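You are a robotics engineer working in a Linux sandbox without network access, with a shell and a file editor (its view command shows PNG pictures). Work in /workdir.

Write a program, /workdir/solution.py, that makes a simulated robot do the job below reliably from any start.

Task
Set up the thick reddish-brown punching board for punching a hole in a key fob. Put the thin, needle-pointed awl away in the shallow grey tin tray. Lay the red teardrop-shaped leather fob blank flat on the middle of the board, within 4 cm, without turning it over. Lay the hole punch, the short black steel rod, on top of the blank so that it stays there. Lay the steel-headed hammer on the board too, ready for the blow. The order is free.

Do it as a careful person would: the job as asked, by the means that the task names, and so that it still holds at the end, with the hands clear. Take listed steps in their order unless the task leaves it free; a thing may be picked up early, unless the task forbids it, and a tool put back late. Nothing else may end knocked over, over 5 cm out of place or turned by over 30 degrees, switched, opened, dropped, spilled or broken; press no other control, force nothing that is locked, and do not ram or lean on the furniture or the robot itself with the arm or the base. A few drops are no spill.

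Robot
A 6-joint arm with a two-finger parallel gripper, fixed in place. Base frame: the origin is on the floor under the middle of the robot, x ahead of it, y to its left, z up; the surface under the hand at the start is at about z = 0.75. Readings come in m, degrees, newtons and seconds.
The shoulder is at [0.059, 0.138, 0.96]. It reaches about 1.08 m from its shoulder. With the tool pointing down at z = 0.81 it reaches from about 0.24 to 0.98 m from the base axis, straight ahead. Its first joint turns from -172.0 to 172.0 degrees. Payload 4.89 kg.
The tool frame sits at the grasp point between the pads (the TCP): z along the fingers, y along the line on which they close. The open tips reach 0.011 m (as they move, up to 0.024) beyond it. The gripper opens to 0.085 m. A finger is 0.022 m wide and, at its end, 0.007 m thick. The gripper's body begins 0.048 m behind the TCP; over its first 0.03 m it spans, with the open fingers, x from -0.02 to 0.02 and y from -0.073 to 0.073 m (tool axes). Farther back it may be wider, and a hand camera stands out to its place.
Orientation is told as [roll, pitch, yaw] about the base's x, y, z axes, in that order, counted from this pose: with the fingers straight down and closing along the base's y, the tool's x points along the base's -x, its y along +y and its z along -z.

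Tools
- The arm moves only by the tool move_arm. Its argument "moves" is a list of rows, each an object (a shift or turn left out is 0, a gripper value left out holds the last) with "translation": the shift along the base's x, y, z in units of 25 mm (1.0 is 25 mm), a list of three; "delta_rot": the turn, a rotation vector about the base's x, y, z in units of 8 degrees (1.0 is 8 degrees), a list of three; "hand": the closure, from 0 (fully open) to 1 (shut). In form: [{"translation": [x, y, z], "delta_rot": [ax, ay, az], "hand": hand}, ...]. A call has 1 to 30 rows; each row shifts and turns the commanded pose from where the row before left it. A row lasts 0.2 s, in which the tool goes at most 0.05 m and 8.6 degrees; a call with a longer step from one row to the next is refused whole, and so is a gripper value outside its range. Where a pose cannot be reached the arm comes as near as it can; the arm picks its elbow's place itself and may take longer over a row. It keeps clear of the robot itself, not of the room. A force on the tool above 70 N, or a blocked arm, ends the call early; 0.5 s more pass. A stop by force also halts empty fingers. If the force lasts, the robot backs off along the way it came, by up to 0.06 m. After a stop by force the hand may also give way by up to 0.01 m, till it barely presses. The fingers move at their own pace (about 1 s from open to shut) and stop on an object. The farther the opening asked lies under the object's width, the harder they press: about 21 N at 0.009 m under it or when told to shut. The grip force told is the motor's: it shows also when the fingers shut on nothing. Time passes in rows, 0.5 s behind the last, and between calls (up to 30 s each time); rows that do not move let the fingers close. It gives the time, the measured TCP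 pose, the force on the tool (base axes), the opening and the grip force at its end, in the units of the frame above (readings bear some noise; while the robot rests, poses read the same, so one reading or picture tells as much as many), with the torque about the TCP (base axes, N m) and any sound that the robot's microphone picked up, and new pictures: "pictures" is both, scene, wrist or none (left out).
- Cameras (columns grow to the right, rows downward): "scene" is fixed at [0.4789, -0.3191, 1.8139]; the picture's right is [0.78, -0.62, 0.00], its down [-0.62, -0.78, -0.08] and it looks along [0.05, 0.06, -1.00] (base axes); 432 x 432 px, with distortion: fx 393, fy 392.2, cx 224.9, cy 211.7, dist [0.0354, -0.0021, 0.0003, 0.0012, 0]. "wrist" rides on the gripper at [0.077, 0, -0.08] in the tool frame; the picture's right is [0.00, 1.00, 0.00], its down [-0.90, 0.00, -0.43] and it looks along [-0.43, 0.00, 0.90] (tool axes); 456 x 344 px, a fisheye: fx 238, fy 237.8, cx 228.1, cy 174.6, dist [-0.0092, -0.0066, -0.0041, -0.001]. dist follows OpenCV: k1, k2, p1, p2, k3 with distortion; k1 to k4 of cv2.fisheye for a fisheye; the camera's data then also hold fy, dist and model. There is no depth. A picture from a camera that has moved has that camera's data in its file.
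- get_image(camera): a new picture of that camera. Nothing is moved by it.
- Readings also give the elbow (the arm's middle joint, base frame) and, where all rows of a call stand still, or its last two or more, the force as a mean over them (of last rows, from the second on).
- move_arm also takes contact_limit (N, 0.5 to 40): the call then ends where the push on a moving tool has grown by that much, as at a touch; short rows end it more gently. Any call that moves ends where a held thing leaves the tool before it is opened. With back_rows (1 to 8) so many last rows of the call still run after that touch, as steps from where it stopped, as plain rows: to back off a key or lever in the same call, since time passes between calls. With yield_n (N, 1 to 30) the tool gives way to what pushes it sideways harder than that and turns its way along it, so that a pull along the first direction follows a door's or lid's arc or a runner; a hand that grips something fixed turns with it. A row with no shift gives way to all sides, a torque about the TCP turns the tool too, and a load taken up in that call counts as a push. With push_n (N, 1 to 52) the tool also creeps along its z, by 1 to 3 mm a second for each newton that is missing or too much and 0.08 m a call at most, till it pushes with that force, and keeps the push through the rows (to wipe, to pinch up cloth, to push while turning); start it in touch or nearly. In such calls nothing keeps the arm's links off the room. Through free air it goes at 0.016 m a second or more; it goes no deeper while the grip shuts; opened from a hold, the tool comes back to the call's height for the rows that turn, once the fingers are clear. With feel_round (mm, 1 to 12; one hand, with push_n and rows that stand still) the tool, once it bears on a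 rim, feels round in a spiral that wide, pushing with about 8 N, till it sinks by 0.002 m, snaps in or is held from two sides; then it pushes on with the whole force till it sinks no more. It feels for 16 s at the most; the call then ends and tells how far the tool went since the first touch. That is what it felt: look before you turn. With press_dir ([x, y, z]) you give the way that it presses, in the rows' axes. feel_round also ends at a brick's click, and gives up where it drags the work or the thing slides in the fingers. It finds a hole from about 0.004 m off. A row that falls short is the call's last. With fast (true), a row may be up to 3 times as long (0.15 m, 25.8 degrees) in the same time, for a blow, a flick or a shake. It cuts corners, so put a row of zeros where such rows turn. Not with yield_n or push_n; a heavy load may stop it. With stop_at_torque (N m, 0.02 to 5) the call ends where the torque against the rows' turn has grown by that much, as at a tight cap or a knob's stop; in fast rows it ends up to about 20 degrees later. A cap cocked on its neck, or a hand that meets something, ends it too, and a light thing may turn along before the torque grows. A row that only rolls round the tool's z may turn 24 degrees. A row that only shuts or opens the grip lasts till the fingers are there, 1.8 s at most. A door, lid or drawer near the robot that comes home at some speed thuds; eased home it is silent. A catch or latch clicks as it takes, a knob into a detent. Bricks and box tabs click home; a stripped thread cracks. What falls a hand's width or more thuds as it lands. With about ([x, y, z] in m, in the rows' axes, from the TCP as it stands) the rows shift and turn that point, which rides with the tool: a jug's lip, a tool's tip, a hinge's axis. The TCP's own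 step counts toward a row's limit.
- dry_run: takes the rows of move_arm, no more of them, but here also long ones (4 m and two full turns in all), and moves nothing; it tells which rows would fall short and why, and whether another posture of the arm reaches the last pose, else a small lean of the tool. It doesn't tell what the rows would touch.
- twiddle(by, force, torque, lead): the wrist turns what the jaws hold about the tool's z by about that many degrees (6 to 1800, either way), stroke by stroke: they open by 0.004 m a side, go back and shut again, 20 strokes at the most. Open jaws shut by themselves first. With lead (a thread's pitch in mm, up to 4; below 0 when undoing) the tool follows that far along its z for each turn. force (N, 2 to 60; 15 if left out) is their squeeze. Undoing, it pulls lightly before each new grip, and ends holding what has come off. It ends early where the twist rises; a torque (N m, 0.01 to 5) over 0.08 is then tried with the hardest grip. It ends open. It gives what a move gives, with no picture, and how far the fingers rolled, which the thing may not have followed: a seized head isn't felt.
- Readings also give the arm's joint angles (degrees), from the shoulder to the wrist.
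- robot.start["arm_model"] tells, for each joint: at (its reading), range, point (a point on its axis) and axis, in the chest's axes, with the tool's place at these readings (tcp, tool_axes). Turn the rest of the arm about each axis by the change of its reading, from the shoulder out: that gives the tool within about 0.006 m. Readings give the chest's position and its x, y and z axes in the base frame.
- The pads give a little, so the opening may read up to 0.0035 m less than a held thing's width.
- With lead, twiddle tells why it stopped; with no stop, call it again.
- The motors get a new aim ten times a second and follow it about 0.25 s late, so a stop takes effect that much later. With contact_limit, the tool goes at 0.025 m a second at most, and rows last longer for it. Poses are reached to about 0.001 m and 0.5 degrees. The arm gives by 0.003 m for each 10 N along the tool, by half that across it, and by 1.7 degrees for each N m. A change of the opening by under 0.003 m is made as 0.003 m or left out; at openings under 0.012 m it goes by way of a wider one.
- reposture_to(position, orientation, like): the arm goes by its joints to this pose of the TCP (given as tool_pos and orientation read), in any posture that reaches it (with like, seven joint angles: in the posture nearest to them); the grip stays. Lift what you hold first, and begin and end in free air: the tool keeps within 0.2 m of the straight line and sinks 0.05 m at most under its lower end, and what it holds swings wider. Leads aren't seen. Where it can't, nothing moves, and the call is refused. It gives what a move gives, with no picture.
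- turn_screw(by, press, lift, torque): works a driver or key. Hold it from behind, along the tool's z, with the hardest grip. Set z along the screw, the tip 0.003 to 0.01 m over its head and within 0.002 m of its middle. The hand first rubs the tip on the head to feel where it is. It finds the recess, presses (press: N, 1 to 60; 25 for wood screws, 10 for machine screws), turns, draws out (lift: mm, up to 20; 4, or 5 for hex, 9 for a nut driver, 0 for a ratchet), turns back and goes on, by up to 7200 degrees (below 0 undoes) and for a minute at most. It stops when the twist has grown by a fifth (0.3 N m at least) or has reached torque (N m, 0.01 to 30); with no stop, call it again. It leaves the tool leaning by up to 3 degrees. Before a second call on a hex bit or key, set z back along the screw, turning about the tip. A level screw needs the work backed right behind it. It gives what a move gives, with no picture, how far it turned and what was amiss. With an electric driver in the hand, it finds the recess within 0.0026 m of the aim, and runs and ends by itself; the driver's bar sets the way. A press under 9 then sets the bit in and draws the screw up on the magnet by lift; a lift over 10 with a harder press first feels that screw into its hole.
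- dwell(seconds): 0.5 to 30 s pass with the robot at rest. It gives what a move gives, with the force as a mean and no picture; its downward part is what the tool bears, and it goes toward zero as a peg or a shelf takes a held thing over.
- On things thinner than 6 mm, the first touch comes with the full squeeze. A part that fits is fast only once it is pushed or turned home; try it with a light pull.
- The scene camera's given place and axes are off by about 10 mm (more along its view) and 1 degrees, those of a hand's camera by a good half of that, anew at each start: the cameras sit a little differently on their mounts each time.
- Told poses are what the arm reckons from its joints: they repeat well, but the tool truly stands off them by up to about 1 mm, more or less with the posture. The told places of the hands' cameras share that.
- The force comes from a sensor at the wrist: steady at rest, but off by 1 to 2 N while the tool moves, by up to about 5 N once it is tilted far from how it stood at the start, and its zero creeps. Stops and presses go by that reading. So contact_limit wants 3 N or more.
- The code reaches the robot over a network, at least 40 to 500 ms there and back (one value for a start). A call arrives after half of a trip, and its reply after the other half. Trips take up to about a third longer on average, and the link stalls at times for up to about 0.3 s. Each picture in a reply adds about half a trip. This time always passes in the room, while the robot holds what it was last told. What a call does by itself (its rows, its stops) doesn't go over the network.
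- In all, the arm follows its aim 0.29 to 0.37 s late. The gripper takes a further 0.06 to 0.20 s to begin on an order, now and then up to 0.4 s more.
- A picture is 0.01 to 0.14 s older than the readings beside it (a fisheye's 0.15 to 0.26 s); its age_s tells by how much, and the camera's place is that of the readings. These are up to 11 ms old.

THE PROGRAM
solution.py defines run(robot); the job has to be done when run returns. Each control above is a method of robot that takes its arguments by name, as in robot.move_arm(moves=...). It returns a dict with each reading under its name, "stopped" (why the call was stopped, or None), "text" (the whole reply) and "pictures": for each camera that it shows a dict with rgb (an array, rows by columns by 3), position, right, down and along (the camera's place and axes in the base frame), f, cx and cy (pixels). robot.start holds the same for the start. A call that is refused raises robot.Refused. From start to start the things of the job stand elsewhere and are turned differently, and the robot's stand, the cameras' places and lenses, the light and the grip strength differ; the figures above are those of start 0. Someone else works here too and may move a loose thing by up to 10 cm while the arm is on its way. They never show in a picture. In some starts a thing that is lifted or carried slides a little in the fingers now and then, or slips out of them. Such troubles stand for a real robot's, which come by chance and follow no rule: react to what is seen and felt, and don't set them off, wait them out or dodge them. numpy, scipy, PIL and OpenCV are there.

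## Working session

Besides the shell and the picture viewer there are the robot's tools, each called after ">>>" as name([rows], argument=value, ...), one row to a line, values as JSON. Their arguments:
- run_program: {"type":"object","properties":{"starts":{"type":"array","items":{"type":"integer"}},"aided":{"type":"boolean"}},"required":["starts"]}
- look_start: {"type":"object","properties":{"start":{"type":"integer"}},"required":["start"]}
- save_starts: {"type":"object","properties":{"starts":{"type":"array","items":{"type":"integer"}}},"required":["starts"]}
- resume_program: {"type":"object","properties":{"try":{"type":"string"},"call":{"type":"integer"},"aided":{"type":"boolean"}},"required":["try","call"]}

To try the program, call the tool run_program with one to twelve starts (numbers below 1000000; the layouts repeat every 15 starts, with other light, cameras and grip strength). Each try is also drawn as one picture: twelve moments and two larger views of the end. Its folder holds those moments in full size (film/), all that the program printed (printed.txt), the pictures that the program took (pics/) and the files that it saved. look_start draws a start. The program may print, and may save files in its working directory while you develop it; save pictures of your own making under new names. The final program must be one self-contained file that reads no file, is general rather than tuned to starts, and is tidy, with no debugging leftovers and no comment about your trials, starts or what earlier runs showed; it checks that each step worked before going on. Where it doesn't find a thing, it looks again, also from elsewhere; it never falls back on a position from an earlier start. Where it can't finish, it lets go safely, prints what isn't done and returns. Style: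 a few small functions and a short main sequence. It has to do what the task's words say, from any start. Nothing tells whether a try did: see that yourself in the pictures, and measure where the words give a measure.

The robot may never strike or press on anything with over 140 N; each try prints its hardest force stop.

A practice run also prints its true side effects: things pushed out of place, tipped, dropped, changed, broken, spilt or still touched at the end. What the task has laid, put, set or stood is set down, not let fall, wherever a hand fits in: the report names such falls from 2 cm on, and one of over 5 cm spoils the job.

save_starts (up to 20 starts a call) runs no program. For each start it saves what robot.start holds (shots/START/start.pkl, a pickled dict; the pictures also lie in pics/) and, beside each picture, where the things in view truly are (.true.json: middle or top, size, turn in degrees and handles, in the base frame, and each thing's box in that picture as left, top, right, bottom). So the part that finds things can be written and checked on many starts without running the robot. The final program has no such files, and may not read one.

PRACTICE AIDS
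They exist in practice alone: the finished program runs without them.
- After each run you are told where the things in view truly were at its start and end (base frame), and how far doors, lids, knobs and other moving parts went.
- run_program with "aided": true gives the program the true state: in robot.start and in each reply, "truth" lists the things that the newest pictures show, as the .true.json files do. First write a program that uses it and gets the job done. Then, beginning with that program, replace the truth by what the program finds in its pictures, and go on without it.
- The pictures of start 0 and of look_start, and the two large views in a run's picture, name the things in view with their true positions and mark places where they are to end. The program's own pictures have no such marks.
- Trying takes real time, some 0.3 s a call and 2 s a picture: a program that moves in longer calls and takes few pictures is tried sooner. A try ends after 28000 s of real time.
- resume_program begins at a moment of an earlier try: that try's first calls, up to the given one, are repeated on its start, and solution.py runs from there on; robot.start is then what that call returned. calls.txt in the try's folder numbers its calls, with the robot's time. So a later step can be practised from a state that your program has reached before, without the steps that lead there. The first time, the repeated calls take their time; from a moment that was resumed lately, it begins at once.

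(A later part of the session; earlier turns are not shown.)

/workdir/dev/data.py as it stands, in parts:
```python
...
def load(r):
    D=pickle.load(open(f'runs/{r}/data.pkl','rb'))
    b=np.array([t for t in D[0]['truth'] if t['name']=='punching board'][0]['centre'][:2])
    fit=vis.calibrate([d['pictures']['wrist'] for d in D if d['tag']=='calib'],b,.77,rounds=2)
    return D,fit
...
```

View /workdir/runs/018_start106/film.png

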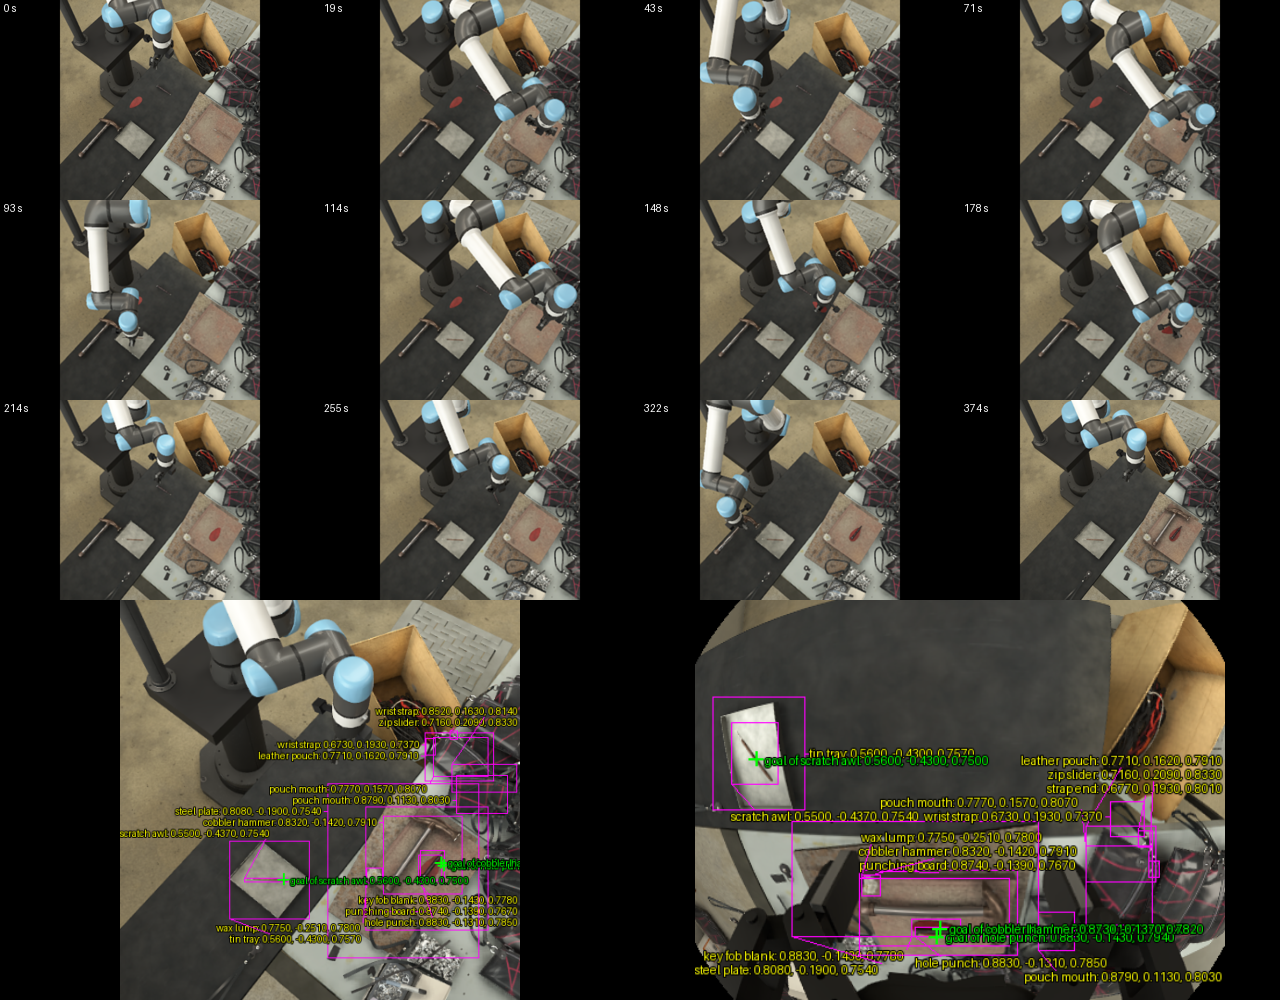

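View /workdir/runs/018_start104/film.png

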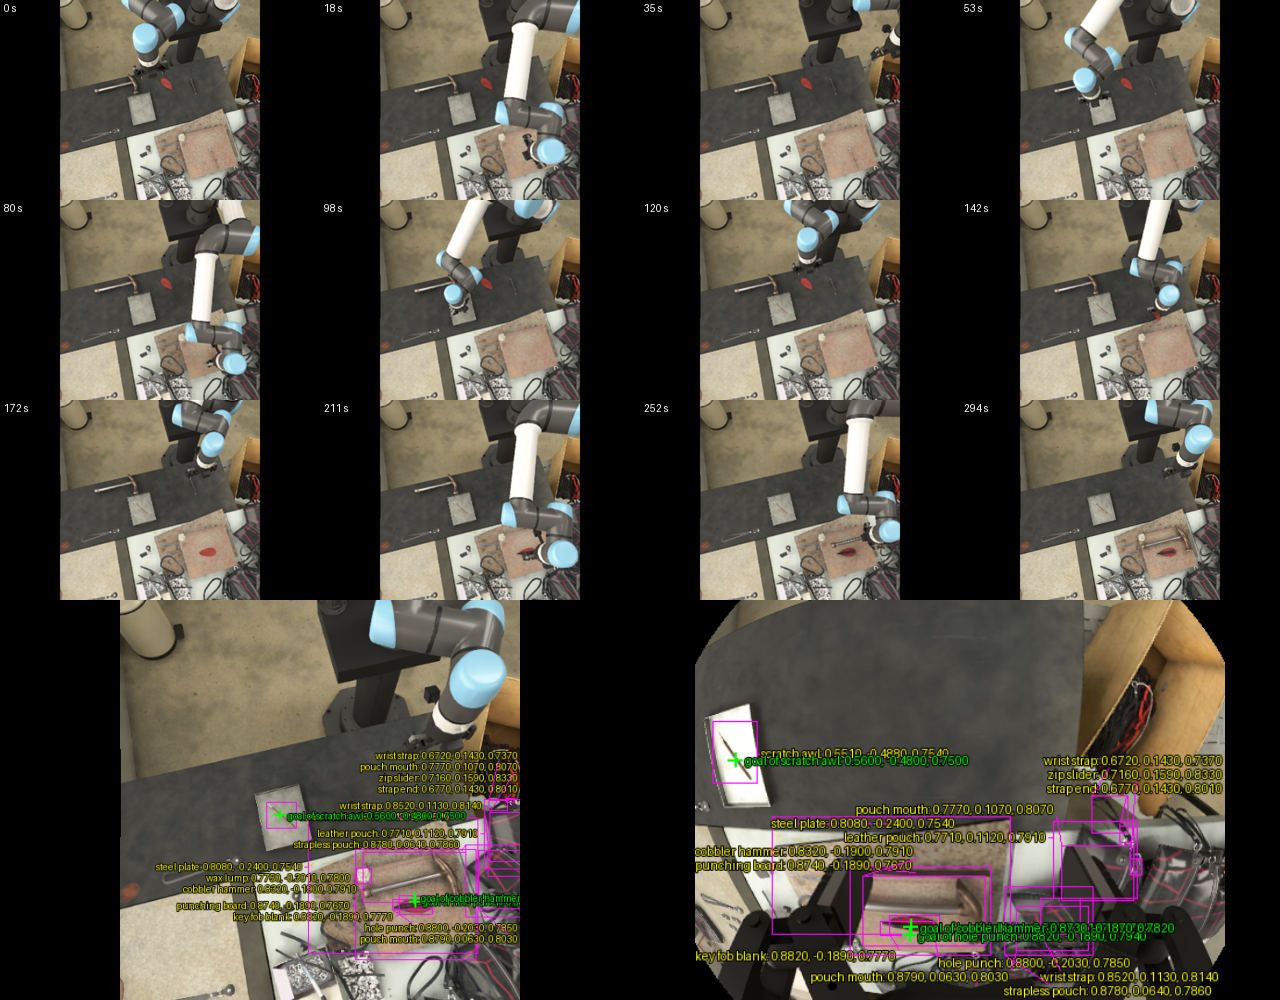

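```bash
cd /workdir && cmp solution.py dev/sol.py && ls runs/018_start106 && cut -c1-170 runs/018_start106/calls.txt | sed -n 1,175p
```

```text
calls.txt
film
film.png
pics
printed.txt
solution.py
1 1.0 s move_arm
2 2.3 s move_arm
3 6.9 s move_arm
4 8.2 s move_arm
5 11.7 s move_arm
6 13.0 s move_arm
7 18.6 s move_arm
8 19.9 s move_arm
9 23.2 s move_arm
10 24.5 s move_arm
11 26.2 s move_arm
12 27.5 s move_arm
13 28.9 s move_arm
14 30.1 s move_arm
15 32.1 s move_arm
16 33.4 s move_arm
17 35.8 s move_arm
18 37.1 s move_arm
19 39.5 s move_arm
20 40.8 s move_arm
21 43.2 s move_arm
22 44.5 s move_arm
23 46.9 s move_arm
24 48.2 s move_arm
25 53.4 s move_arm
26 54.7 s move_arm
27 65.9 s move_arm
28 67.2 s move_arm
29 69.8 s move_arm
30 71.0 s move_arm
31 74.1 s move_arm
32 75.2 s move_arm
33 80.3 s move_arm
34 81.5 s move_arm
35 83.0 s move_arm
36 84.5 s move_arm
37 85.6 s move_arm
38 87.5 s move_arm
39 89.8 s move_arm
40 93.2 s move_arm
41 97.5 s move_arm
42 99.0 s move_arm
43 100.9 s move_arm
44 103.0 s move_arm
45 105.1 s move_arm
46 106.4 s move_arm
47 107.8 s move_arm
48 109.0 s move_arm
49 113.7 s move_arm
50 115.9 s move_arm
51 122.2 s move_arm
52 123.5 s move_arm
53 127.6 s move_arm
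54 128.9 s move_arm
55 130.7 s move_arm
56 131.8 s move_arm
57 138.8 s move_arm
58 139.8 s move_arm
59 141.5 s move_arm
60 143.0 s move_arm
61 144.3 s move_arm
62 147.6 s move_arm
63 149.9 s move_arm
64 152.8 s move_arm
65 154.1 s move_arm
66 155.6 s move_arm
67 157.3 s move_arm
68 161.3 s move_arm
69 162.6 s move_arm
70 164.4 s move_arm
71 165.7 s move_arm
72 168.6 s move_arm
73 169.9 s move_arm
74 171.8 s move_arm
75 172.9 s move_arm
76 178.1 s move_arm
77 179.2 s move_arm
78 180.9 s move_arm
79 182.4 s move_arm
80 183.5 s move_arm
81 188.6 s move_arm
82 191.0 s move_arm
83 192.5 s move_arm
84 194.0 s move_arm
85 195.6 s move_arm
86 199.2 s move_arm
87 200.5 s move_arm
88 202.1 s move_arm
89 203.4 s move_arm
90 204.9 s move_arm
91 206.2 s move_arm
92 213.7 s move_arm
93 215.0 s move_arm
94 216.9 s move_arm
95 218.2 s move_arm
96 220.5 s move_arm
97 221.6 s move_arm
98 228.4 s move_arm
99 229.7 s move_arm
100 231.4 s move_arm
101 232.9 s move_arm
102 234.2 s move_arm
103 236.3 s move_arm
104 237.8 s move_arm
105 239.1 s move_arm
106 241.2 s move_arm
107 243.6 s move_arm
108 244.9 s move_arm
109 247.6 s move_arm
110 248.9 s move_arm
111 251.4 s move_arm
112 252.7 s move_arm
113 254.9 s move_arm
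114 256.0 s move_arm
115 262.8 s move_arm
116 263.9 s move_arm
117 265.6 s move_arm
118 267.0 s move_arm
119 268.3 s move_arm
120 270.2 s move_arm
121 272.5 s move_arm
122 276.0 s move_arm
123 278.1 s move_arm
124 279.4 s move_arm
125 280.9 s move_arm
126 282.7 s move_arm
127 286.2 s move_arm
128 287.5 s move_arm
129 289.0 s move_arm
130 290.3 s move_arm
131 299.0 s move_arm
132 300.3 s move_arm
133 304.2 s move_arm
134 305.5 s move_arm
135 307.6 s move_arm
136 308.7 s move_arm
137 315.8 s move_arm
138 316.9 s move_arm
139 318.8 s move_arm
140 320.2 s move_arm
141 321.7 s move_arm
142 326.8 s move_arm
143 329.1 s move_arm
144 330.4 s move_arm
145 334.4 s move_arm
146 335.9 s move_arm
147 337.4 s move_arm
148 339.3 s move_arm
149 342.8 s move_arm
150 344.1 s move_arm
151 347.8 s move_arm
152 349.1 s move_arm
153 350.5 s move_arm
154 351.7 s move_arm
155 355.6 s move_arm
156 356.9 s move_arm
157 358.5 s move_arm
158 359.7 s move_arm
159 361.2 s move_arm
160 362.5 s move_arm
161 364.1 s move_arm
162 365.4 s move_arm
163 367.3 s move_arm
164 368.6 s move_arm
165 370.4 s move_arm
166 371.4 s move_arm
167 373.7 s move_arm
```

>>> run_program(starts=[108,109,110,111,112,113,114], aided=false)

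```text
start 108: the program ran to its end; ended at 278 s after 133 calls; force stops 0; side effects: none; picture: runs/019_start108/film.png
truly, at the start (base frame, m): scratch awl middle [0.91, -0.169, 0.778], turned -83.0 degrees; tin tray top [0.562, -0.511, 0.75], turned 172.0 degrees; key fob blank middle [0.499, -0.303, 0.752], turned -132.0 degrees; punching board middle [0.874, -0.189, 0.767], turned -90.0 degrees; hole punch middle [0.503, -0.152, 0.756], turned -90.0 degrees; cobbler hammer middle [0.403, -0.597, 0.765], turned -90.0 degrees; strap end middle [0.677, 0.143, 0.801], turned to -2.0 degrees (shut -70.0, open 70.0); zip slider middle [0.716, 0.159, 0.833], slid to 0.0 (shut 0.0, open 0.119); pouch mouth middle [0.777, 0.107, 0.807], turned to -0.0 degrees (shut 0.0, open 26.0); wax lump middle [0.775, -0.301, 0.78], turned -90.0 degrees; wrist strap middle [0.672, 0.143, 0.737]; leather pouch middle [0.771, 0.112, 0.791], turned -7.0 degrees; steel plate middle [0.808, -0.24, 0.754], turned -90.0 degrees; wrist strap middle [0.852, 0.113, 0.814]; pouch mouth middle [0.879, 0.063, 0.803], turned to -0.0 degrees (shut 0.0, open 26.0)
truly, at the end (base frame, m): scratch awl middle [0.556, -0.499, 0.754], turned -153.0 degrees; tin tray top [0.562, -0.511, 0.75], turned 172.0 degrees; key fob blank middle [0.882, -0.192, 0.778], turned 89.0 degrees; punching board middle [0.874, -0.189, 0.767], turned -90.0 degrees; hole punch middle [0.882, -0.181, 0.785], turned -5.0 degrees; cobbler hammer middle [0.832, -0.191, 0.791], turned -90.0 degrees; strap end middle [0.677, 0.143, 0.801], turned to -2.2 degrees (shut -70.0, open 70.0); zip slider middle [0.716, 0.159, 0.833], slid to 0.0 (shut 0.0, open 0.119); pouch mouth middle [0.777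, 0.107, 0.807], turned to -0.0 degrees (shut 0.0, open 26.0); wax lump middle [0.775, -0.301, 0.78], turned -90.0 degrees; leather pouch middle [0.771, 0.112, 0.791], turned -7.0 degrees; wrist strap middle [0.673, 0.143, 0.737]; steel plate middle [0.808, -0.24, 0.754], turned -90.0 degrees; wrist strap middle [0.852, 0.113, 0.814]; pouch mouth middle [0.879, 0.063, 0.803], turned to -0.0 degrees (shut 0.0, open 26.0); strapless pouch middle [0.878, 0.064, 0.786], turned 31.0 degrees
truly, parts that move: strap end turns from -70 (shut) to 70 (open) degrees: -2 at the start, -2.2 to 0 on the way, -2.2 at the end; zip slider slides from 0 (shut) to 119 (open) mm: 0 at the start, 0 to 0 on the way, 0 at the end; pouch mouth turns from 0 (shut) to 26 (open) degrees: -0 at the start, -0 to -0 on the way, -0 at the end; pouch mouth turns from 0 (shut) to 26 (open) degrees: -0 at the start, -0 to -0 on the way, -0 at the end; pouch mouth turns from 0 (shut) to 26 (open) degrees: -0 at the start, -0 to -0 on the way, -0 at the end; strap end turns from -70 (shut) to 70 (open) degrees: -1.5 at the start, -1.6 to -1.5 on the way, -1.6 at the end; strap end turns from -70 (shut) to 70 (open) degrees: -0.9 at the start, -0.9 to -0.9 on the way, -0.9 at the end; pouch mouth turns from 0 (shut) to 26 (open) degrees: -0 at the start, -0 to -0 on the way, -0 at the end
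Done: all four things are in their places.

start 109: the program ran to its end; ended at 330 s after 147 calls; force stops 0; side effects: none; picture: runs/019_start109/film.png
truly, at the start (base frame, m): scratch awl middle [0.91, -0.118, 0.778], turned -83.0 degrees; tin tray top [0.56, -0.43, 0.75], turned -90.0 degrees; key fob blank middle [0.428, -0.246, 0.752], turned -89.0 degrees; punching board middle [0.874, -0.139, 0.767], turned -90.0 degrees; hole punch middle [0.503, -0.102, 0.756], turned -90.0 degrees; cobbler hammer middle [0.403, -0.547, 0.765], turned -90.0 degrees; tin tray middle [0.56, -0.43, 0.757], turned -90.0 degrees
truly, at the end (base frame, m): scratch awl middle [0.548, -0.439, 0.754], turned -57.0 degrees; tin tray top [0.56, -0.43, 0.75], turned -90.0 degrees; key fob blank middle [0.884, -0.142, 0.777], turned -89.0 degrees; punching board middle [0.874, -0.139, 0.767], turned -90.0 degrees; hole punch middle [0.883, -0.155, 0.785], turned 178.0 degrees; cobbler hammer middle [0.832, -0.137, 0.791], turned -90.0 degrees; wax lump middle [0.775, -0.251, 0.78], turned -90.0 degrees; strap end middle [0.677, 0.193, 0.801], turned to -2.2 degrees (shut -70.0, open 70.0); steel plate middle [0.808, -0.19, 0.754], turned -90.0 degrees; zip slider middle [0.716, 0.209, 0.833], slid to 0.0 (shut 0.0, open 0.119); pouch mouth middle [0.777, 0.157, 0.807], turned to -0.0 degrees (shut 0.0, open 26.0); leather pouch middle [0.771, 0.162, 0.791], turned -7.0 degrees; tin tray middle [0.56, -0.43, 0.757], turned -90.0 degrees; wrist strap middle [0.672, 0.193, 0.737]; pouch mouth middle [0.879, 0.113, 0.803], turned to -0.0 degrees (shut 0.0, open 26.0); wrist strap middle [0.852, 0.163, 0.814]
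truly, parts that move: strap end turns from -70 (shut) to 70 (open) degrees: -1.5 at the start, -2.2 to 0 on the way, -2.2 at the end; pouch mouth turns from 0 (shut) to 26 (open) degrees: -0 at the start, -0 to -0 on the way, -0 at the end; pouch mouth turns from 0 (shut) to 26 (open) degrees: -0 at the start, -0 to -0 on the way, -0 at the end; pouch mouth turns from 0 (shut) to 26 (open) degrees: -0 at the start, -0 to -0 on the way, -0 at the end; strap end turns from -70 (shut) to 70 (open) degrees: -1.5 at the start, -1.7 to -1.5 on the way, -1.7 at the end; strap end turns from -70 (shut) to 70 (open) degrees: -0.9 at the start, -1 to -0.7 on the way, -0.7 at the end; zip slider slides from 0 (shut) to 109 (open) mm: -0 at the start, -0 to -0 on the way, -0 at the end; zip slider slides from 0 (shut) to 122 (open) mm: 0 at the start, 0 to 0 on the way, 0 at the end
Done: all four things are in their places.

start 110: the program ran to its end; ended at 391 s after 198 calls; force stops 0; side effects: none; picture: runs/019_start110/film.png
truly, at the start (base frame, m): scratch awl middle [0.91, -0.118, 0.778], turned -83.0 degrees; tin tray top [0.56, -0.43, 0.75], turned -90.0 degrees; key fob blank middle [0.489, -0.228, 0.752], turned -105.0 degrees; punching board middle [0.874, -0.139, 0.767], turned -90.0 degrees; hole punch middle [0.503, -0.102, 0.756], turned -90.0 degrees; cobbler hammer middle [0.403, -0.547, 0.765], turned -90.0 degrees; tin tray middle [0.56, -0.43, 0.757], turned -90.0 degrees
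truly, at the end (base frame, m): scratch awl middle [0.55, -0.439, 0.754], turned 125.0 degrees; tin tray top [0.56, -0.43, 0.75], turned -90.0 degrees; key fob blank middle [0.883, -0.143, 0.778], turned 90.0 degrees; punching board middle [0.874, -0.139, 0.767], turned -90.0 degrees; hole punch middle [0.883, -0.132, 0.785], turned -3.0 degrees; cobbler hammer middle [0.832, -0.141, 0.791], turned -88.0 degrees; wax lump middle [0.775, -0.251, 0.78], turned -90.0 degrees; steel plate middle [0.808, -0.19, 0.754], turned -90.0 degrees; strap end middle [0.677, 0.193, 0.801], turned to -2.2 degrees (shut -70.0, open 70.0); zip slider middle [0.716, 0.209, 0.833], slid to 0.0 (shut 0.0, open 0.119); pouch mouth middle [0.776, 0.157, 0.807], turned to -0.0 degrees (shut 0.0, open 26.0); leather pouch middle [0.771, 0.162, 0.791], turned -7.0 degrees; tin tray middle [0.56, -0.43, 0.757], turned -90.0 degrees; wrist strap middle [0.673, 0.193, 0.737]; pouch mouth middle [0.879, 0.113, 0.803], turned to -0.0 degrees (shut 0.0, open 26.0); wrist strap middle [0.852, 0.163, 0.814]
truly, parts that move: pouch mouth turns from 0 (shut) to 26 (open) degrees: -0 at the start, -0 to -0 on the way, -0 at the end; strap end turns from -70 (shut) to 70 (open) degrees: -1.5 at the start, -2.2 to 0 on the way, -2.2 at the end; pouch mouth turns from 0 (shut) to 26 (open) degrees: -0 at the start, -0 to -0 on the way, -0 at the end; zip slider slides from 0 (shut) to 122 (open) mm: 0 at the start, 0 to 0 on the way, 0 at the end; strap end turns from -70 (shut) to 70 (open) degrees: -1.5 at the start, -1.7 to -1.5 on the way, -1.7 at the end; pouch mouth turns from 0 (shut) to 26 (open) degrees: -0 at the start, -0 to -0 on the way, -0 at the end; strap end turns from -70 (shut) to 70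 (open) degrees: -0.9 at the start, -0.9 to -0.7 on the way, -0.7 at the end; zip slider slides from 0 (shut) to 109 (open) mm: -0 at the start, -0 to -0 on the way, -0 at the end
Done: all four things are in their places.

start 111: the program ran to its end; ended at 330 s after 133 calls; force stops 0; side effects: none; picture: runs/019_start111/film.png
truly, at the start (base frame, m): scratch awl middle [0.91, -0.218, 0.778], turned -83.0 degrees; tin tray top [0.56, -0.53, 0.75], turned -90.0 degrees; key fob blank middle [0.384, -0.337, 0.752], turned 79.0 degrees; punching board middle [0.874, -0.239, 0.767], turned -90.0 degrees; hole punch middle [0.503, -0.202, 0.756], turned -90.0 degrees; cobbler hammer middle [0.403, -0.647, 0.765], turned -90.0 degrees; zip slider middle [0.716, 0.109, 0.833], slid to 0.0 (shut 0.0, open 0.119); strap end middle [0.677, 0.093, 0.801], turned to -2.0 degrees (shut -70.0, open 70.0); pouch mouth middle [0.777, 0.057, 0.807], turned to -0.0 degrees (shut 0.0, open 26.0); leather pouch middle [0.771, 0.062, 0.791], turned -7.0 degrees; wrist strap middle [0.672, 0.093, 0.737]; strap end middle [0.684, 0.245, 0.82], turned to -2.5 degrees (shut -70.0, open 70.0); wrist strap middle [0.852, 0.063, 0.814]; zip slider middle [0.725, 0.272, 0.842], slid to 0.0 (shut 0.0, open 0.139); pouch mouth middle [0.801, 0.219, 0.844], turned to -0.0 degrees (shut 0.0, open 26.0); leather pouch middle [0.796, 0.217, 0.825], turned -1.0 degrees
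truly, at the end (base frame, m): scratch awl middle [0.57, -0.52, 0.754], turned 125.0 degrees; tin tray top [0.56, -0.53, 0.75], turned -90.0 degrees; key fob blank middle [0.88, -0.24, 0.777], turned 88.0 degrees; punching board middle [0.874, -0.239, 0.767], turned -90.0 degrees; hole punch middle [0.88, -0.227, 0.785], turned -5.0 degrees; cobbler hammer middle [0.829, -0.242, 0.791], turned -90.0 degrees; strap end middle [0.677, 0.093, 0.801], turned to -2.1 degrees (shut -70.0, open 70.0); zip slider middle [0.716, 0.109, 0.833], slid to 0.0 (shut 0.0, open 0.119); pouch mouth middle [0.777, 0.057, 0.807], turned to -0.0 degrees (shut 0.0, open 26.0); leather pouch middle [0.771, 0.062, 0.791], turned -7.0 degrees; wrist strap middle [0.672, 0.093, 0.737]; wrist strap middle [0.852, 0.063, 0.814]; pouch mouth middle [0.879, 0.013, 0.803], turned to -0.0 degrees (shut 0.0, open 26.0); wax lump middle [0.775, -0.351, 0.78], turned -90.0 degrees; steel plate middle [0.808, -0.29, 0.754], turned -90.0 degrees; strap end middle [0.684, 0.245, 0.82], turned to -2.6 degrees (shut -70.0, open 70.0)
truly, parts that move: zip slider slides from 0 (shut) to 119 (open) mm: 0 at the start, 0 to 0 on the way, 0 at the end; strap end turns from -70 (shut) to 70 (open) degrees: -2 at the start, -2.1 to -2 on the way, -2.1 at the end; pouch mouth turns from 0 (shut) to 26 (open) degrees: -0 at the start, -0 to -0 on the way, -0 at the end; strap end turns from -70 (shut) to 70 (open) degrees: -2.5 at the start, -2.6 to -2.5 on the way, -2.6 at the end; zip slider slides from 0 (shut) to 139 (open) mm: 0 at the start, 0 to 0 on the way, 0 at the end; pouch mouth turns from 0 (shut) to 26 (open) degrees: -0 at the start, -0 to -0 on the way, -0 at the end; strap end turns from -70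 (shut) to 70 (open) degrees: -1.5 at the start, -2.1 to 0 on the way, -2.1 at the end; pouch mouth turns from 0 (shut) to 26 (open) degrees: -0 at the start, -0 to -0 on the way, -0 at the end
Done: all four things are in their places.

start 112: the program ran to its end; ended at 348 s after 163 calls; force stops 0; side effects: none; picture: runs/019_start112/film.png
truly, at the start (base frame, m): scratch awl middle [0.91, -0.218, 0.778], turned -83.0 degrees; tin tray top [0.56, -0.53, 0.75], turned -90.0 degrees; key fob blank middle [0.436, -0.387, 0.752], turned -52.0 degrees; punching board middle [0.874, -0.239, 0.767], turned -90.0 degrees; hole punch middle [0.503, -0.202, 0.756], turned -90.0 degrees; cobbler hammer middle [0.403, -0.647, 0.765], turned -90.0 degrees; wax lump middle [0.775, -0.351, 0.78], turned -90.0 degrees; tin tray middle [0.56, -0.53, 0.757], turned -90.0 degrees; steel plate middle [0.808, -0.29, 0.754], turned -90.0 degrees
truly, at the end (base frame, m): scratch awl middle [0.573, -0.522, 0.754], turned 125.0 degrees; tin tray top [0.56, -0.53, 0.75], turned -90.0 degrees; key fob blank middle [0.883, -0.239, 0.777], turned -92.0 degrees; punching board middle [0.874, -0.239, 0.767], turned -90.0 degrees; hole punch middle [0.885, -0.252, 0.785], turned 175.0 degrees; cobbler hammer middle [0.832, -0.237, 0.791], turned -88.0 degrees; strap end middle [0.677, 0.093, 0.801], turned to -2.1 degrees (shut -70.0, open 70.0); zip slider middle [0.716, 0.109, 0.833], slid to 0.0 (shut 0.0, open 0.119); pouch mouth middle [0.777, 0.057, 0.807], turned to -0.0 degrees (shut 0.0, open 26.0); leather pouch middle [0.771, 0.062, 0.791], turned -7.0 degrees; wrist strap middle [0.672, 0.093, 0.737]; wrist strap middle [0.852, 0.063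, 0.814]; pouch mouth middle [0.879, 0.013, 0.803], turned to -0.0 degrees (shut 0.0, open 26.0); wax lump middle [0.775, -0.351, 0.78], turned -90.0 degrees; zip slider middle [0.762, 0.175, 0.792], slid to -0.0 (shut 0.0, open 0.133); steel plate middle [0.808, -0.29, 0.754], turned -90.0 degrees
truly, parts that move: strap end turns from -70 (shut) to 70 (open) degrees: -1.5 at the start, -2.1 to 0 on the way, -2.1 at the end; pouch mouth turns from 0 (shut) to 26 (open) degrees: -0 at the start, -0 to -0 on the way, -0 at the end; strap end turns from -70 (shut) to 70 (open) degrees: -1.5 at the start, -1.6 to -1.5 on the way, -1.6 at the end; strap end turns from -70 (shut) to 70 (open) degrees: -0.9 at the start, -0.9 to -0.7 on the way, -0.7 at the end; zip slider slides from 0 (shut) to 109 (open) mm: -0 at the start, -0 to -0 on the way, -0 at the end; pouch mouth turns from 0 (shut) to 26 (open) degrees: -0 at the start, -0 to -0 on the way, -0 at the end; pouch mouth turns from 0 (shut) to 26 (open) degrees: -0 at the start, -0 to -0 on the way, -0 at the end; zip slider slides from 0 (shut) to 122 (open) mm: 0 at the start, 0 to 0 on the way, 0 at the end
Done: all four things are in their places.

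start 113: the program ran to its end; ended at 280 s after 133 calls; force stops 0; side effects: none; picture: runs/019_start113/film.png
truly, at the start (base frame, m): scratch awl middle [0.96, -0.168, 0.778], turned -83.0 degrees; tin tray top [0.499, -0.374, 0.75], turned 94.0 degrees; key fob blank middle [0.586, -0.235, 0.752], turned -22.0 degrees; punching board middle [0.924, -0.189, 0.767], turned -90.0 degrees; hole punch middle [0.553, -0.152, 0.756], turned -90.0 degrees; cobbler hammer middle [0.453, -0.597, 0.765], turned -90.0 degrees; tin tray middle [0.499, -0.374, 0.757], turned 94.0 degrees; wax lump middle [0.825, -0.301, 0.78], turned -90.0 degrees
truly, at the end (base frame, m): scratch awl middle [0.484, -0.38, 0.754], turned 129.0 degrees; tin tray top [0.499, -0.374, 0.75], turned 94.0 degrees; key fob blank middle [0.934, -0.192, 0.777], turned -90.0 degrees; punching board middle [0.924, -0.189, 0.767], turned -90.0 degrees; hole punch middle [0.932, -0.207, 0.785], turned 177.0 degrees; cobbler hammer middle [0.883, -0.189, 0.791], turned -88.0 degrees; strap end middle [0.727, 0.143, 0.801], turned to -2.1 degrees (shut -70.0, open 70.0); tin tray middle [0.499, -0.374, 0.757], turned 94.0 degrees; zip slider middle [0.766, 0.159, 0.833], slid to 0.0 (shut 0.0, open 0.119); pouch mouth middle [0.827, 0.107, 0.807], turned to -0.0 degrees (shut 0.0, open 26.0); wrist strap middle [0.722, 0.143, 0.737]; wax lump middle [0.825, -0.301, 0.78], turned -90.0 degrees; leather pouch middle [0.821, 0.112, 0.791], turned -7.0 degrees; steel plate middle [0.858, -0.24, 0.754], turned -90.0 degrees
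truly, parts that move: pouch mouth turns from 0 (shut) to 26 (open) degrees: -0 at the start, -0 to -0 on the way, -0 at the end; pouch mouth turns from 0 (shut) to 26 (open) degrees: -0 at the start, -0 to -0 on the way, -0 at the end; strap end turns from -70 (shut) to 70 (open) degrees: -1.5 at the start, -2.1 to 0 on the way, -2.1 at the end; zip slider slides from 0 (shut) to 122 (open) mm: 0 at the start, 0 to 0 on the way, 0 at the end; strap end turns from -70 (shut) to 70 (open) degrees: -1.5 at the start, -1.6 to -1.5 on the way, -1.6 at the end; pouch mouth turns from 0 (shut) to 26 (open) degrees: -0 at the start, -0 to -0 on the way, -0 at the end; strap end turns from -70 (shut) to 70 (open) degrees: -0.9 at the start, -1 to -0.9 on the way, -1 at the end; zip slider slides from 0 (shut) to 109 (open) mm: -0 at the start, -0 to -0 on the way, -0 at the end
Done: all four things are in their places.

start 114: the program ran to its end; ended at 289 s after 133 calls; force stops 0; side effects: none; picture: runs/019_start114/film.png
truly, at the start (base frame, m): scratch awl middle [0.91, -0.169, 0.778], turned -83.0 degrees; tin tray top [0.444, -0.441, 0.75], turned 89.0 degrees; key fob blank middle [0.508, -0.072, 0.752], turned 103.0 degrees; punching board middle [0.874, -0.189, 0.767], turned -90.0 degrees; hole punch middle [0.503, -0.152, 0.756], turned -90.0 degrees; cobbler hammer middle [0.447, -0.774, 0.765], turned -105.0 degrees; tin tray middle [0.444, -0.441, 0.757], turned 89.0 degrees
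truly, at the end (base frame, m): scratch awl middle [0.455, -0.436, 0.754], turned 125.0 degrees; tin tray top [0.444, -0.441, 0.75], turned 89.0 degrees; key fob blank middle [0.88, -0.189, 0.777], turned 91.0 degrees; punching board middle [0.874, -0.189, 0.767], turned -90.0 degrees; hole punch middle [0.879, -0.177, 0.785], turned -3.0 degrees; cobbler hammer middle [0.829, -0.191, 0.791], turned -88.0 degrees; strap end middle [0.677, 0.143, 0.801], turned to -2.1 degrees (shut -70.0, open 70.0); zip slider middle [0.716, 0.159, 0.833], slid to 0.0 (shut 0.0, open 0.119); pouch mouth middle [0.777, 0.107, 0.807], turned to -0.0 degrees (shut 0.0, open 26.0); wax lump middle [0.775, -0.301, 0.78], turned -90.0 degrees; leather pouch middle [0.771, 0.112, 0.791], turned -7.0 degrees; wrist strap middle [0.672, 0.143, 0.737]; steel plate middle [0.808, -0.24, 0.754], turned -90.0 degrees; wrist strap middle [0.852, 0.113, 0.814]; pouch mouth middle [0.879, 0.063, 0.803], turned to -0.0 degrees (shut 0.0, open 26.0); strapless pouch middle [0.878, 0.064, 0.786], turned 31.0 degrees
truly, parts that move: pouch mouth turns from 0 (shut) to 26 (open) degrees: -0 at the start, -0 to -0 on the way, -0 at the end; strap end turns from -70 (shut) to 70 (open) degrees: -1.5 at the start, -2.1 to 0 on the way, -2.1 at the end; pouch mouth turns from 0 (shut) to 26 (open) degrees: -0 at the start, -0 to -0 on the way, -0 at the end; pouch mouth turns from 0 (shut) to 26 (open) degrees: -0 at the start, -0 to -0 on the way, -0 at the end; strap end turns from -70 (shut) to 70 (open) degrees: -1.5 at the start, -1.6 to -1.5 on the way, -1.6 at the end; strap end turns from -70 (shut) to 70 (open) degrees: -0.9 at the start, -1 to -0.9 on the way, -1 at the end; zip slider slides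 from 0 (shut) to 109 (open) mm: -0 at the start, -0 to -0 on the way, -0 at the end; zip slider slides from 0 (shut) to 122 (open) mm: 0 at the start, 0 to 0 on the way, 0 at the end
Done: all four things are in their places.
```

```bash
cd /workdir && ls runs/019_start110/film && ls runs/019_start110/pics | tr '\n' ' ' | cut -c1-1500; echo; for r in 018_start106 019_start109 019_start110 019_start112 018_start104; do echo "== $r"; python - <<EOF
import json,glob,os
out=[]
for f in sorted(glob.glob('runs/$r/pics/*wrist.json')):
    d=json.load(open(f))
    p=d.get('position')
    out.append("%s(%.2f,%.2f,%.2f)"%(os.path.basename(f)[:3],*p))
print(' '.join(out))
EOF
done
```

```text
00_0s.png
01_18s.png
02_37s.png
03_69s.png
04_96s.png
05_113s.png
06_141s.png
07_172s.png
08_223s.png
09_278s.png
10_329s.png
11_391s.png
000_scene.json 000_scene.png 000_wrist.json 000_wrist.png 002_scene.json 002_scene.png 005_wrist.json 005_wrist.png 007_wrist.json 007_wrist.png 011_wrist.json 011_wrist.png 013_wrist.json 013_wrist.png 016_wrist.json 016_wrist.png 018_wrist.json 018_wrist.png 021_wrist.json 021_wrist.png 023_wrist.json 023_wrist.png 026_wrist.json 026_wrist.png 028_wrist.json 028_wrist.png 031_wrist.json 031_wrist.png 034_wrist.json 034_wrist.png 037_wrist.json 037_wrist.png 039_wrist.json 039_wrist.png 056_wrist.json 056_wrist.png 058_wrist.json 058_wrist.png 061_wrist.json 061_wrist.png 080_wrist.json 080_wrist.png 083_wrist.json 083_wrist.png 085_wrist.json 085_wrist.png 102_wrist.json 102_wrist.png 105_wrist.json 105_wrist.png 107_wrist.json 107_wrist.png 110_wrist.json 110_wrist.png 112_wrist.json 112_wrist.png 129_wrist.json 129_wrist.png 132_wrist.json 132_wrist.png 134_wrist.json 134_wrist.png 145_wrist.json 145_wrist.png 147_wrist.json 147_wrist.png 150_wrist.json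 150_wrist.png 166_wrist.json 166_wrist.png 168_wrist.json 168_wrist.png 170_wrist.json 170_wrist.png 173_wrist.json 173_wrist.png 175_wrist.json 175_wrist.png 193_wrist.json 193_wrist.png 195_wrist.json 195_wrist.png 197_wrist.json 197_wrist.png 200_wrist.json 200_wrist.png 217_wrist.json 217_wrist.png 220_wrist.json 220_wrist.png 222_wrist.json 222_wrist.png 224_wrist.json 224_wrist.png 226_wrist.json 226_wrist.png 228_wrist.json 228_wrist.png 230_wrist.json 230_wrist.png 232_wrist.json 232_wrist.png 

== 018_start106
000(0.41,-0.11,1.16) 004(0.77,-0.16,1.11) 007(0.86,-0.20,1.02) 010(0.86,-0.09,1.02) 012(0.80,-0.14,1.02) 015(0.80,-0.14,1.10) 017(0.78,-0.14,1.10) 020(0.60,-0.14,1.10) 023(0.42,0.05,1.10) 025(0.42,-0.20,1.10) 028(0.42,-0.45,1.10) 030(0.42,-0.70,1.10) 033(0.48,-0.43,1.02) 036(0.85,-0.12,1.04) 038(0.85,-0.12,0.94) 060(0.48,-0.43,1.02) 062(0.48,-0.43,1.05) 065(0.80,-0.14,1.11) 068(0.35,-0.26,1.02) 070(0.43,-0.18,0.94) 089(0.80,-0.14,1.10) 092(0.79,-0.14,1.02) 094(0.80,-0.20,0.93) 111(0.80,-0.14,1.10) 113(0.81,-0.14,1.05) 115(0.81,-0.14,1.05) 118(0.42,-0.10,1.02) 120(0.42,-0.10,0.93) 135(0.81,-0.14,1.05) 137(0.56,-0.14,1.02) 139(0.51,-0.06,0.94) 158(0.81,-0.14,1.05) 160(0.81,-0.13,1.02) 162(0.32,-0.55,1.02) 165(0.39,-0.41,0.94) 183(0.75,-0.15,1.02) 185(0.48,-0.43,1.02) 187(0.48,-0.43,1.02) 189(0.80,-0.14,1.11) 192(0.80,-0.14,1.04) 194(0.80,-0.14,1.04) 196(0.81,-0.14,1.05) 198(0.74,-0.14,1.05)
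== 019_start109
000(0.18,-0.46,1.14) 005(0.79,-0.14,1.10) 007(0.87,-0.18,1.01) 011(0.87,-0.07,1.01) 013(0.80,-0.13,1.01) 016(0.80,-0.13,1.10) 018(0.78,-0.14,1.10) 021(0.60,-0.13,1.10) 024(0.42,0.05,1.10) 026(0.42,-0.20,1.10) 029(0.42,-0.45,1.10) 032(0.42,-0.70,1.10) 035(0.49,-0.43,1.02) 038(0.85,-0.12,1.04) 040(0.85,-0.12,0.93) 062(0.48,-0.43,1.02) 064(0.48,-0.43,1.05) 067(0.80,-0.14,1.10) 070(0.35,-0.24,1.02) 072(0.43,-0.16,0.94) 085(0.80,-0.14,1.10) 088(0.35,-0.24,1.02) 090(0.46,-0.10,0.93) 110(0.80,-0.14,1.11) 112(0.81,-0.14,1.02) 114(0.81,-0.14,1.05) 117(0.42,-0.10,1.02) 119(0.42,-0.10,0.93) 138(0.81,-0.14,1.04) 141(0.81,-0.15,1.02) 143(0.31,-0.55,1.02) 146(0.40,-0.41,0.93) 164(0.74,-0.14,1.02) 166(0.48,-0.43,1.02) 169(0.48,-0.43,1.02) 171(0.80,-0.14,1.10) 173(0.81,-0.14,1.04) 175(0.81,-0.14,1.04) 177(0.81,-0.15,1.04) 179(0.75,-0.13,1.04)
== 019_start110
000(0.28,-0.29,1.14) 005(0.77,-0.13,1.11) 007(0.86,-0.20,1.02) 011(0.86,-0.09,1.02) 013(0.79,-0.14,1.02) 016(0.79,-0.14,1.10) 018(0.78,-0.14,1.10) 021(0.60,-0.14,1.10) 023(0.42,0.05,1.10) 026(0.42,-0.20,1.10) 028(0.42,-0.45,1.10) 031(0.42,-0.70,1.10) 034(0.48,-0.43,1.02) 037(0.85,-0.12,1.04) 039(0.84,-0.13,0.93) 056(0.48,-0.43,1.02) 058(0.75,-0.14,1.04) 061(0.78,-0.14,0.94) 080(0.48,-0.43,1.02) 083(0.50,-0.37,1.04) 085(0.53,-0.36,0.94) 102(0.48,-0.43,1.02) 105(0.48,-0.43,1.02) 107(0.80,-0.14,1.10) 110(0.41,-0.23,1.02) 112(0.51,-0.15,0.94) 129(0.80,-0.14,1.10) 132(0.79,-0.14,1.02) 134(0.81,-0.20,0.94) 145(0.80,-0.14,1.10) 147(0.77,-0.15,1.04) 150(0.83,-0.25,0.94) 166(0.80,-0.14,1.11) 168(0.81,-0.14,1.04) 170(0.81,-0.14,1.05) 173(0.43,-0.11,1.02) 175(0.42,-0.11,0.94) 193(0.81,-0.15,1.04) 195(0.81,-0.14,1.02) 197(0.32,-0.55,1.02) 200(0.39,-0.41,0.93) 217(0.74,-0.15,1.02) 220(0.48,-0.43,1.02) 222(0.48,-0.43,1.02) 224(0.80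,-0.14,1.11) 226(0.81,-0.14,1.05) 228(0.81,-0.15,1.05) 230(0.81,-0.14,1.04) 232(0.74,-0.14,1.05)
== 019_start112
000(0.44,-0.26,1.15) 004(0.80,-0.24,1.10) 007(0.86,-0.30,1.01) 010(0.86,-0.19,1.01) 012(0.80,-0.25,1.01) 015(0.79,-0.25,1.10) 017(0.78,-0.24,1.10) 020(0.60,-0.24,1.10) 022(0.42,0.05,1.10) 025(0.42,-0.20,1.10) 027(0.42,-0.45,1.10) 030(0.42,-0.70,1.10) 033(0.49,-0.53,1.02) 036(0.83,-0.21,1.04) 038(0.85,-0.23,0.93) 060(0.49,-0.53,1.02) 062(0.49,-0.53,1.05) 065(0.80,-0.24,1.10) 068(0.36,-0.39,1.02) 070(0.38,-0.32,0.93) 090(0.80,-0.24,1.10) 093(0.81,-0.24,1.02) 095(0.81,-0.24,1.04) 098(0.42,-0.20,1.02) 100(0.42,-0.21,0.93) 118(0.81,-0.24,1.05) 121(0.81,-0.25,1.02) 123(0.32,-0.65,1.02) 126(0.39,-0.51,0.93) 141(0.58,-0.20,1.02) 143(0.62,-0.12,0.93) 158(0.58,-0.20,1.02) 160(0.65,-0.08,0.94) 178(0.75,-0.25,1.02) 181(0.49,-0.53,1.02) 183(0.49,-0.53,1.02) 185(0.80,-0.24,1.11) 187(0.81,-0.24,1.04) 189(0.81,-0.24,1.04) 191(0.81,-0.24,1.04) 194(0.75,-0.24,1.04)
== 018_start104
000(0.41,-0.38,1.12) 004(0.81,-0.19,1.11) 007(0.86,-0.24,1.02) 010(0.86,-0.13,1.02) 012(0.79,-0.19,1.01) 015(0.79,-0.19,1.10) 017(0.78,-0.19,1.10) 020(0.60,-0.18,1.10) 023(0.42,0.05,1.10) 025(0.42,-0.20,1.10) 028(0.42,-0.45,1.10) 030(0.42,-0.70,1.10) 034(0.49,-0.48,1.02) 037(0.84,-0.16,1.04) 039(0.85,-0.17,0.93) 061(0.49,-0.48,1.02) 063(0.49,-0.48,1.04) 066(0.80,-0.19,1.11) 069(0.37,-0.30,1.02) 071(0.37,-0.34,0.94) 092(0.80,-0.19,1.11) 094(0.81,-0.19,1.02) 096(0.80,-0.19,1.04) 099(0.43,-0.15,1.02) 101(0.42,-0.15,0.94) 119(0.81,-0.19,1.05) 122(0.80,-0.20,1.02) 125(0.32,-0.60,1.02) 127(0.39,-0.46,0.93) 145(0.75,-0.19,1.02) 148(0.49,-0.48,1.02) 150(0.49,-0.48,1.02) 152(0.80,-0.19,1.10) 154(0.81,-0.19,1.04) 157(0.80,-0.19,1.04) 159(0.81,-0.20,1.04) 161(0.75,-0.19,1.04)
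```

```bash
cd /workdir && python - <<'EOF'
import glob, os
from PIL import Image, ImageDraw
runs = sorted(glob.glob('runs/018_start*')) + sorted(glob.glob('runs/019_start*'))
W,H=304,229
sheet = Image.new('RGB',(W*5,H*3))
for i,r in enumerate(runs):
    pics = sorted(glob.glob(r+'/pics/*wrist.png'))
    im = Image.open(pics[-2]).crop((76,20,380,249))
    ImageDraw.Draw(im).text((4,4), r[-3:], fill=(255,255,0))
    sheet.paste(im,((i%5)*W,(i//5)*H))
sheet.save('dev/ends.png')
rows = {'018_start106':['070','092','120','137'],'019_start109':['072','088','090','112'],
        '019_start110':['058','083','132','147'],'019_start112':['126','141','158','178']}
W,H=380,287
sheet = Image.new('RGB',(W*4,H*4))
for j,(r,names) in enumerate(rows.items()):
    for i,n in enumerate(names):
        im = Image.open(f'runs/{r}/pics/{n}_wrist.png').resize((W,H))
        ImageDraw.Draw(im).text((4,4), r[-3:]+':'+n, fill=(255,255,0))
        sheet.paste(im,(i*W,j*H))
sheet.save('dev/retries.png')
EOF
```

```text
(no output)
```

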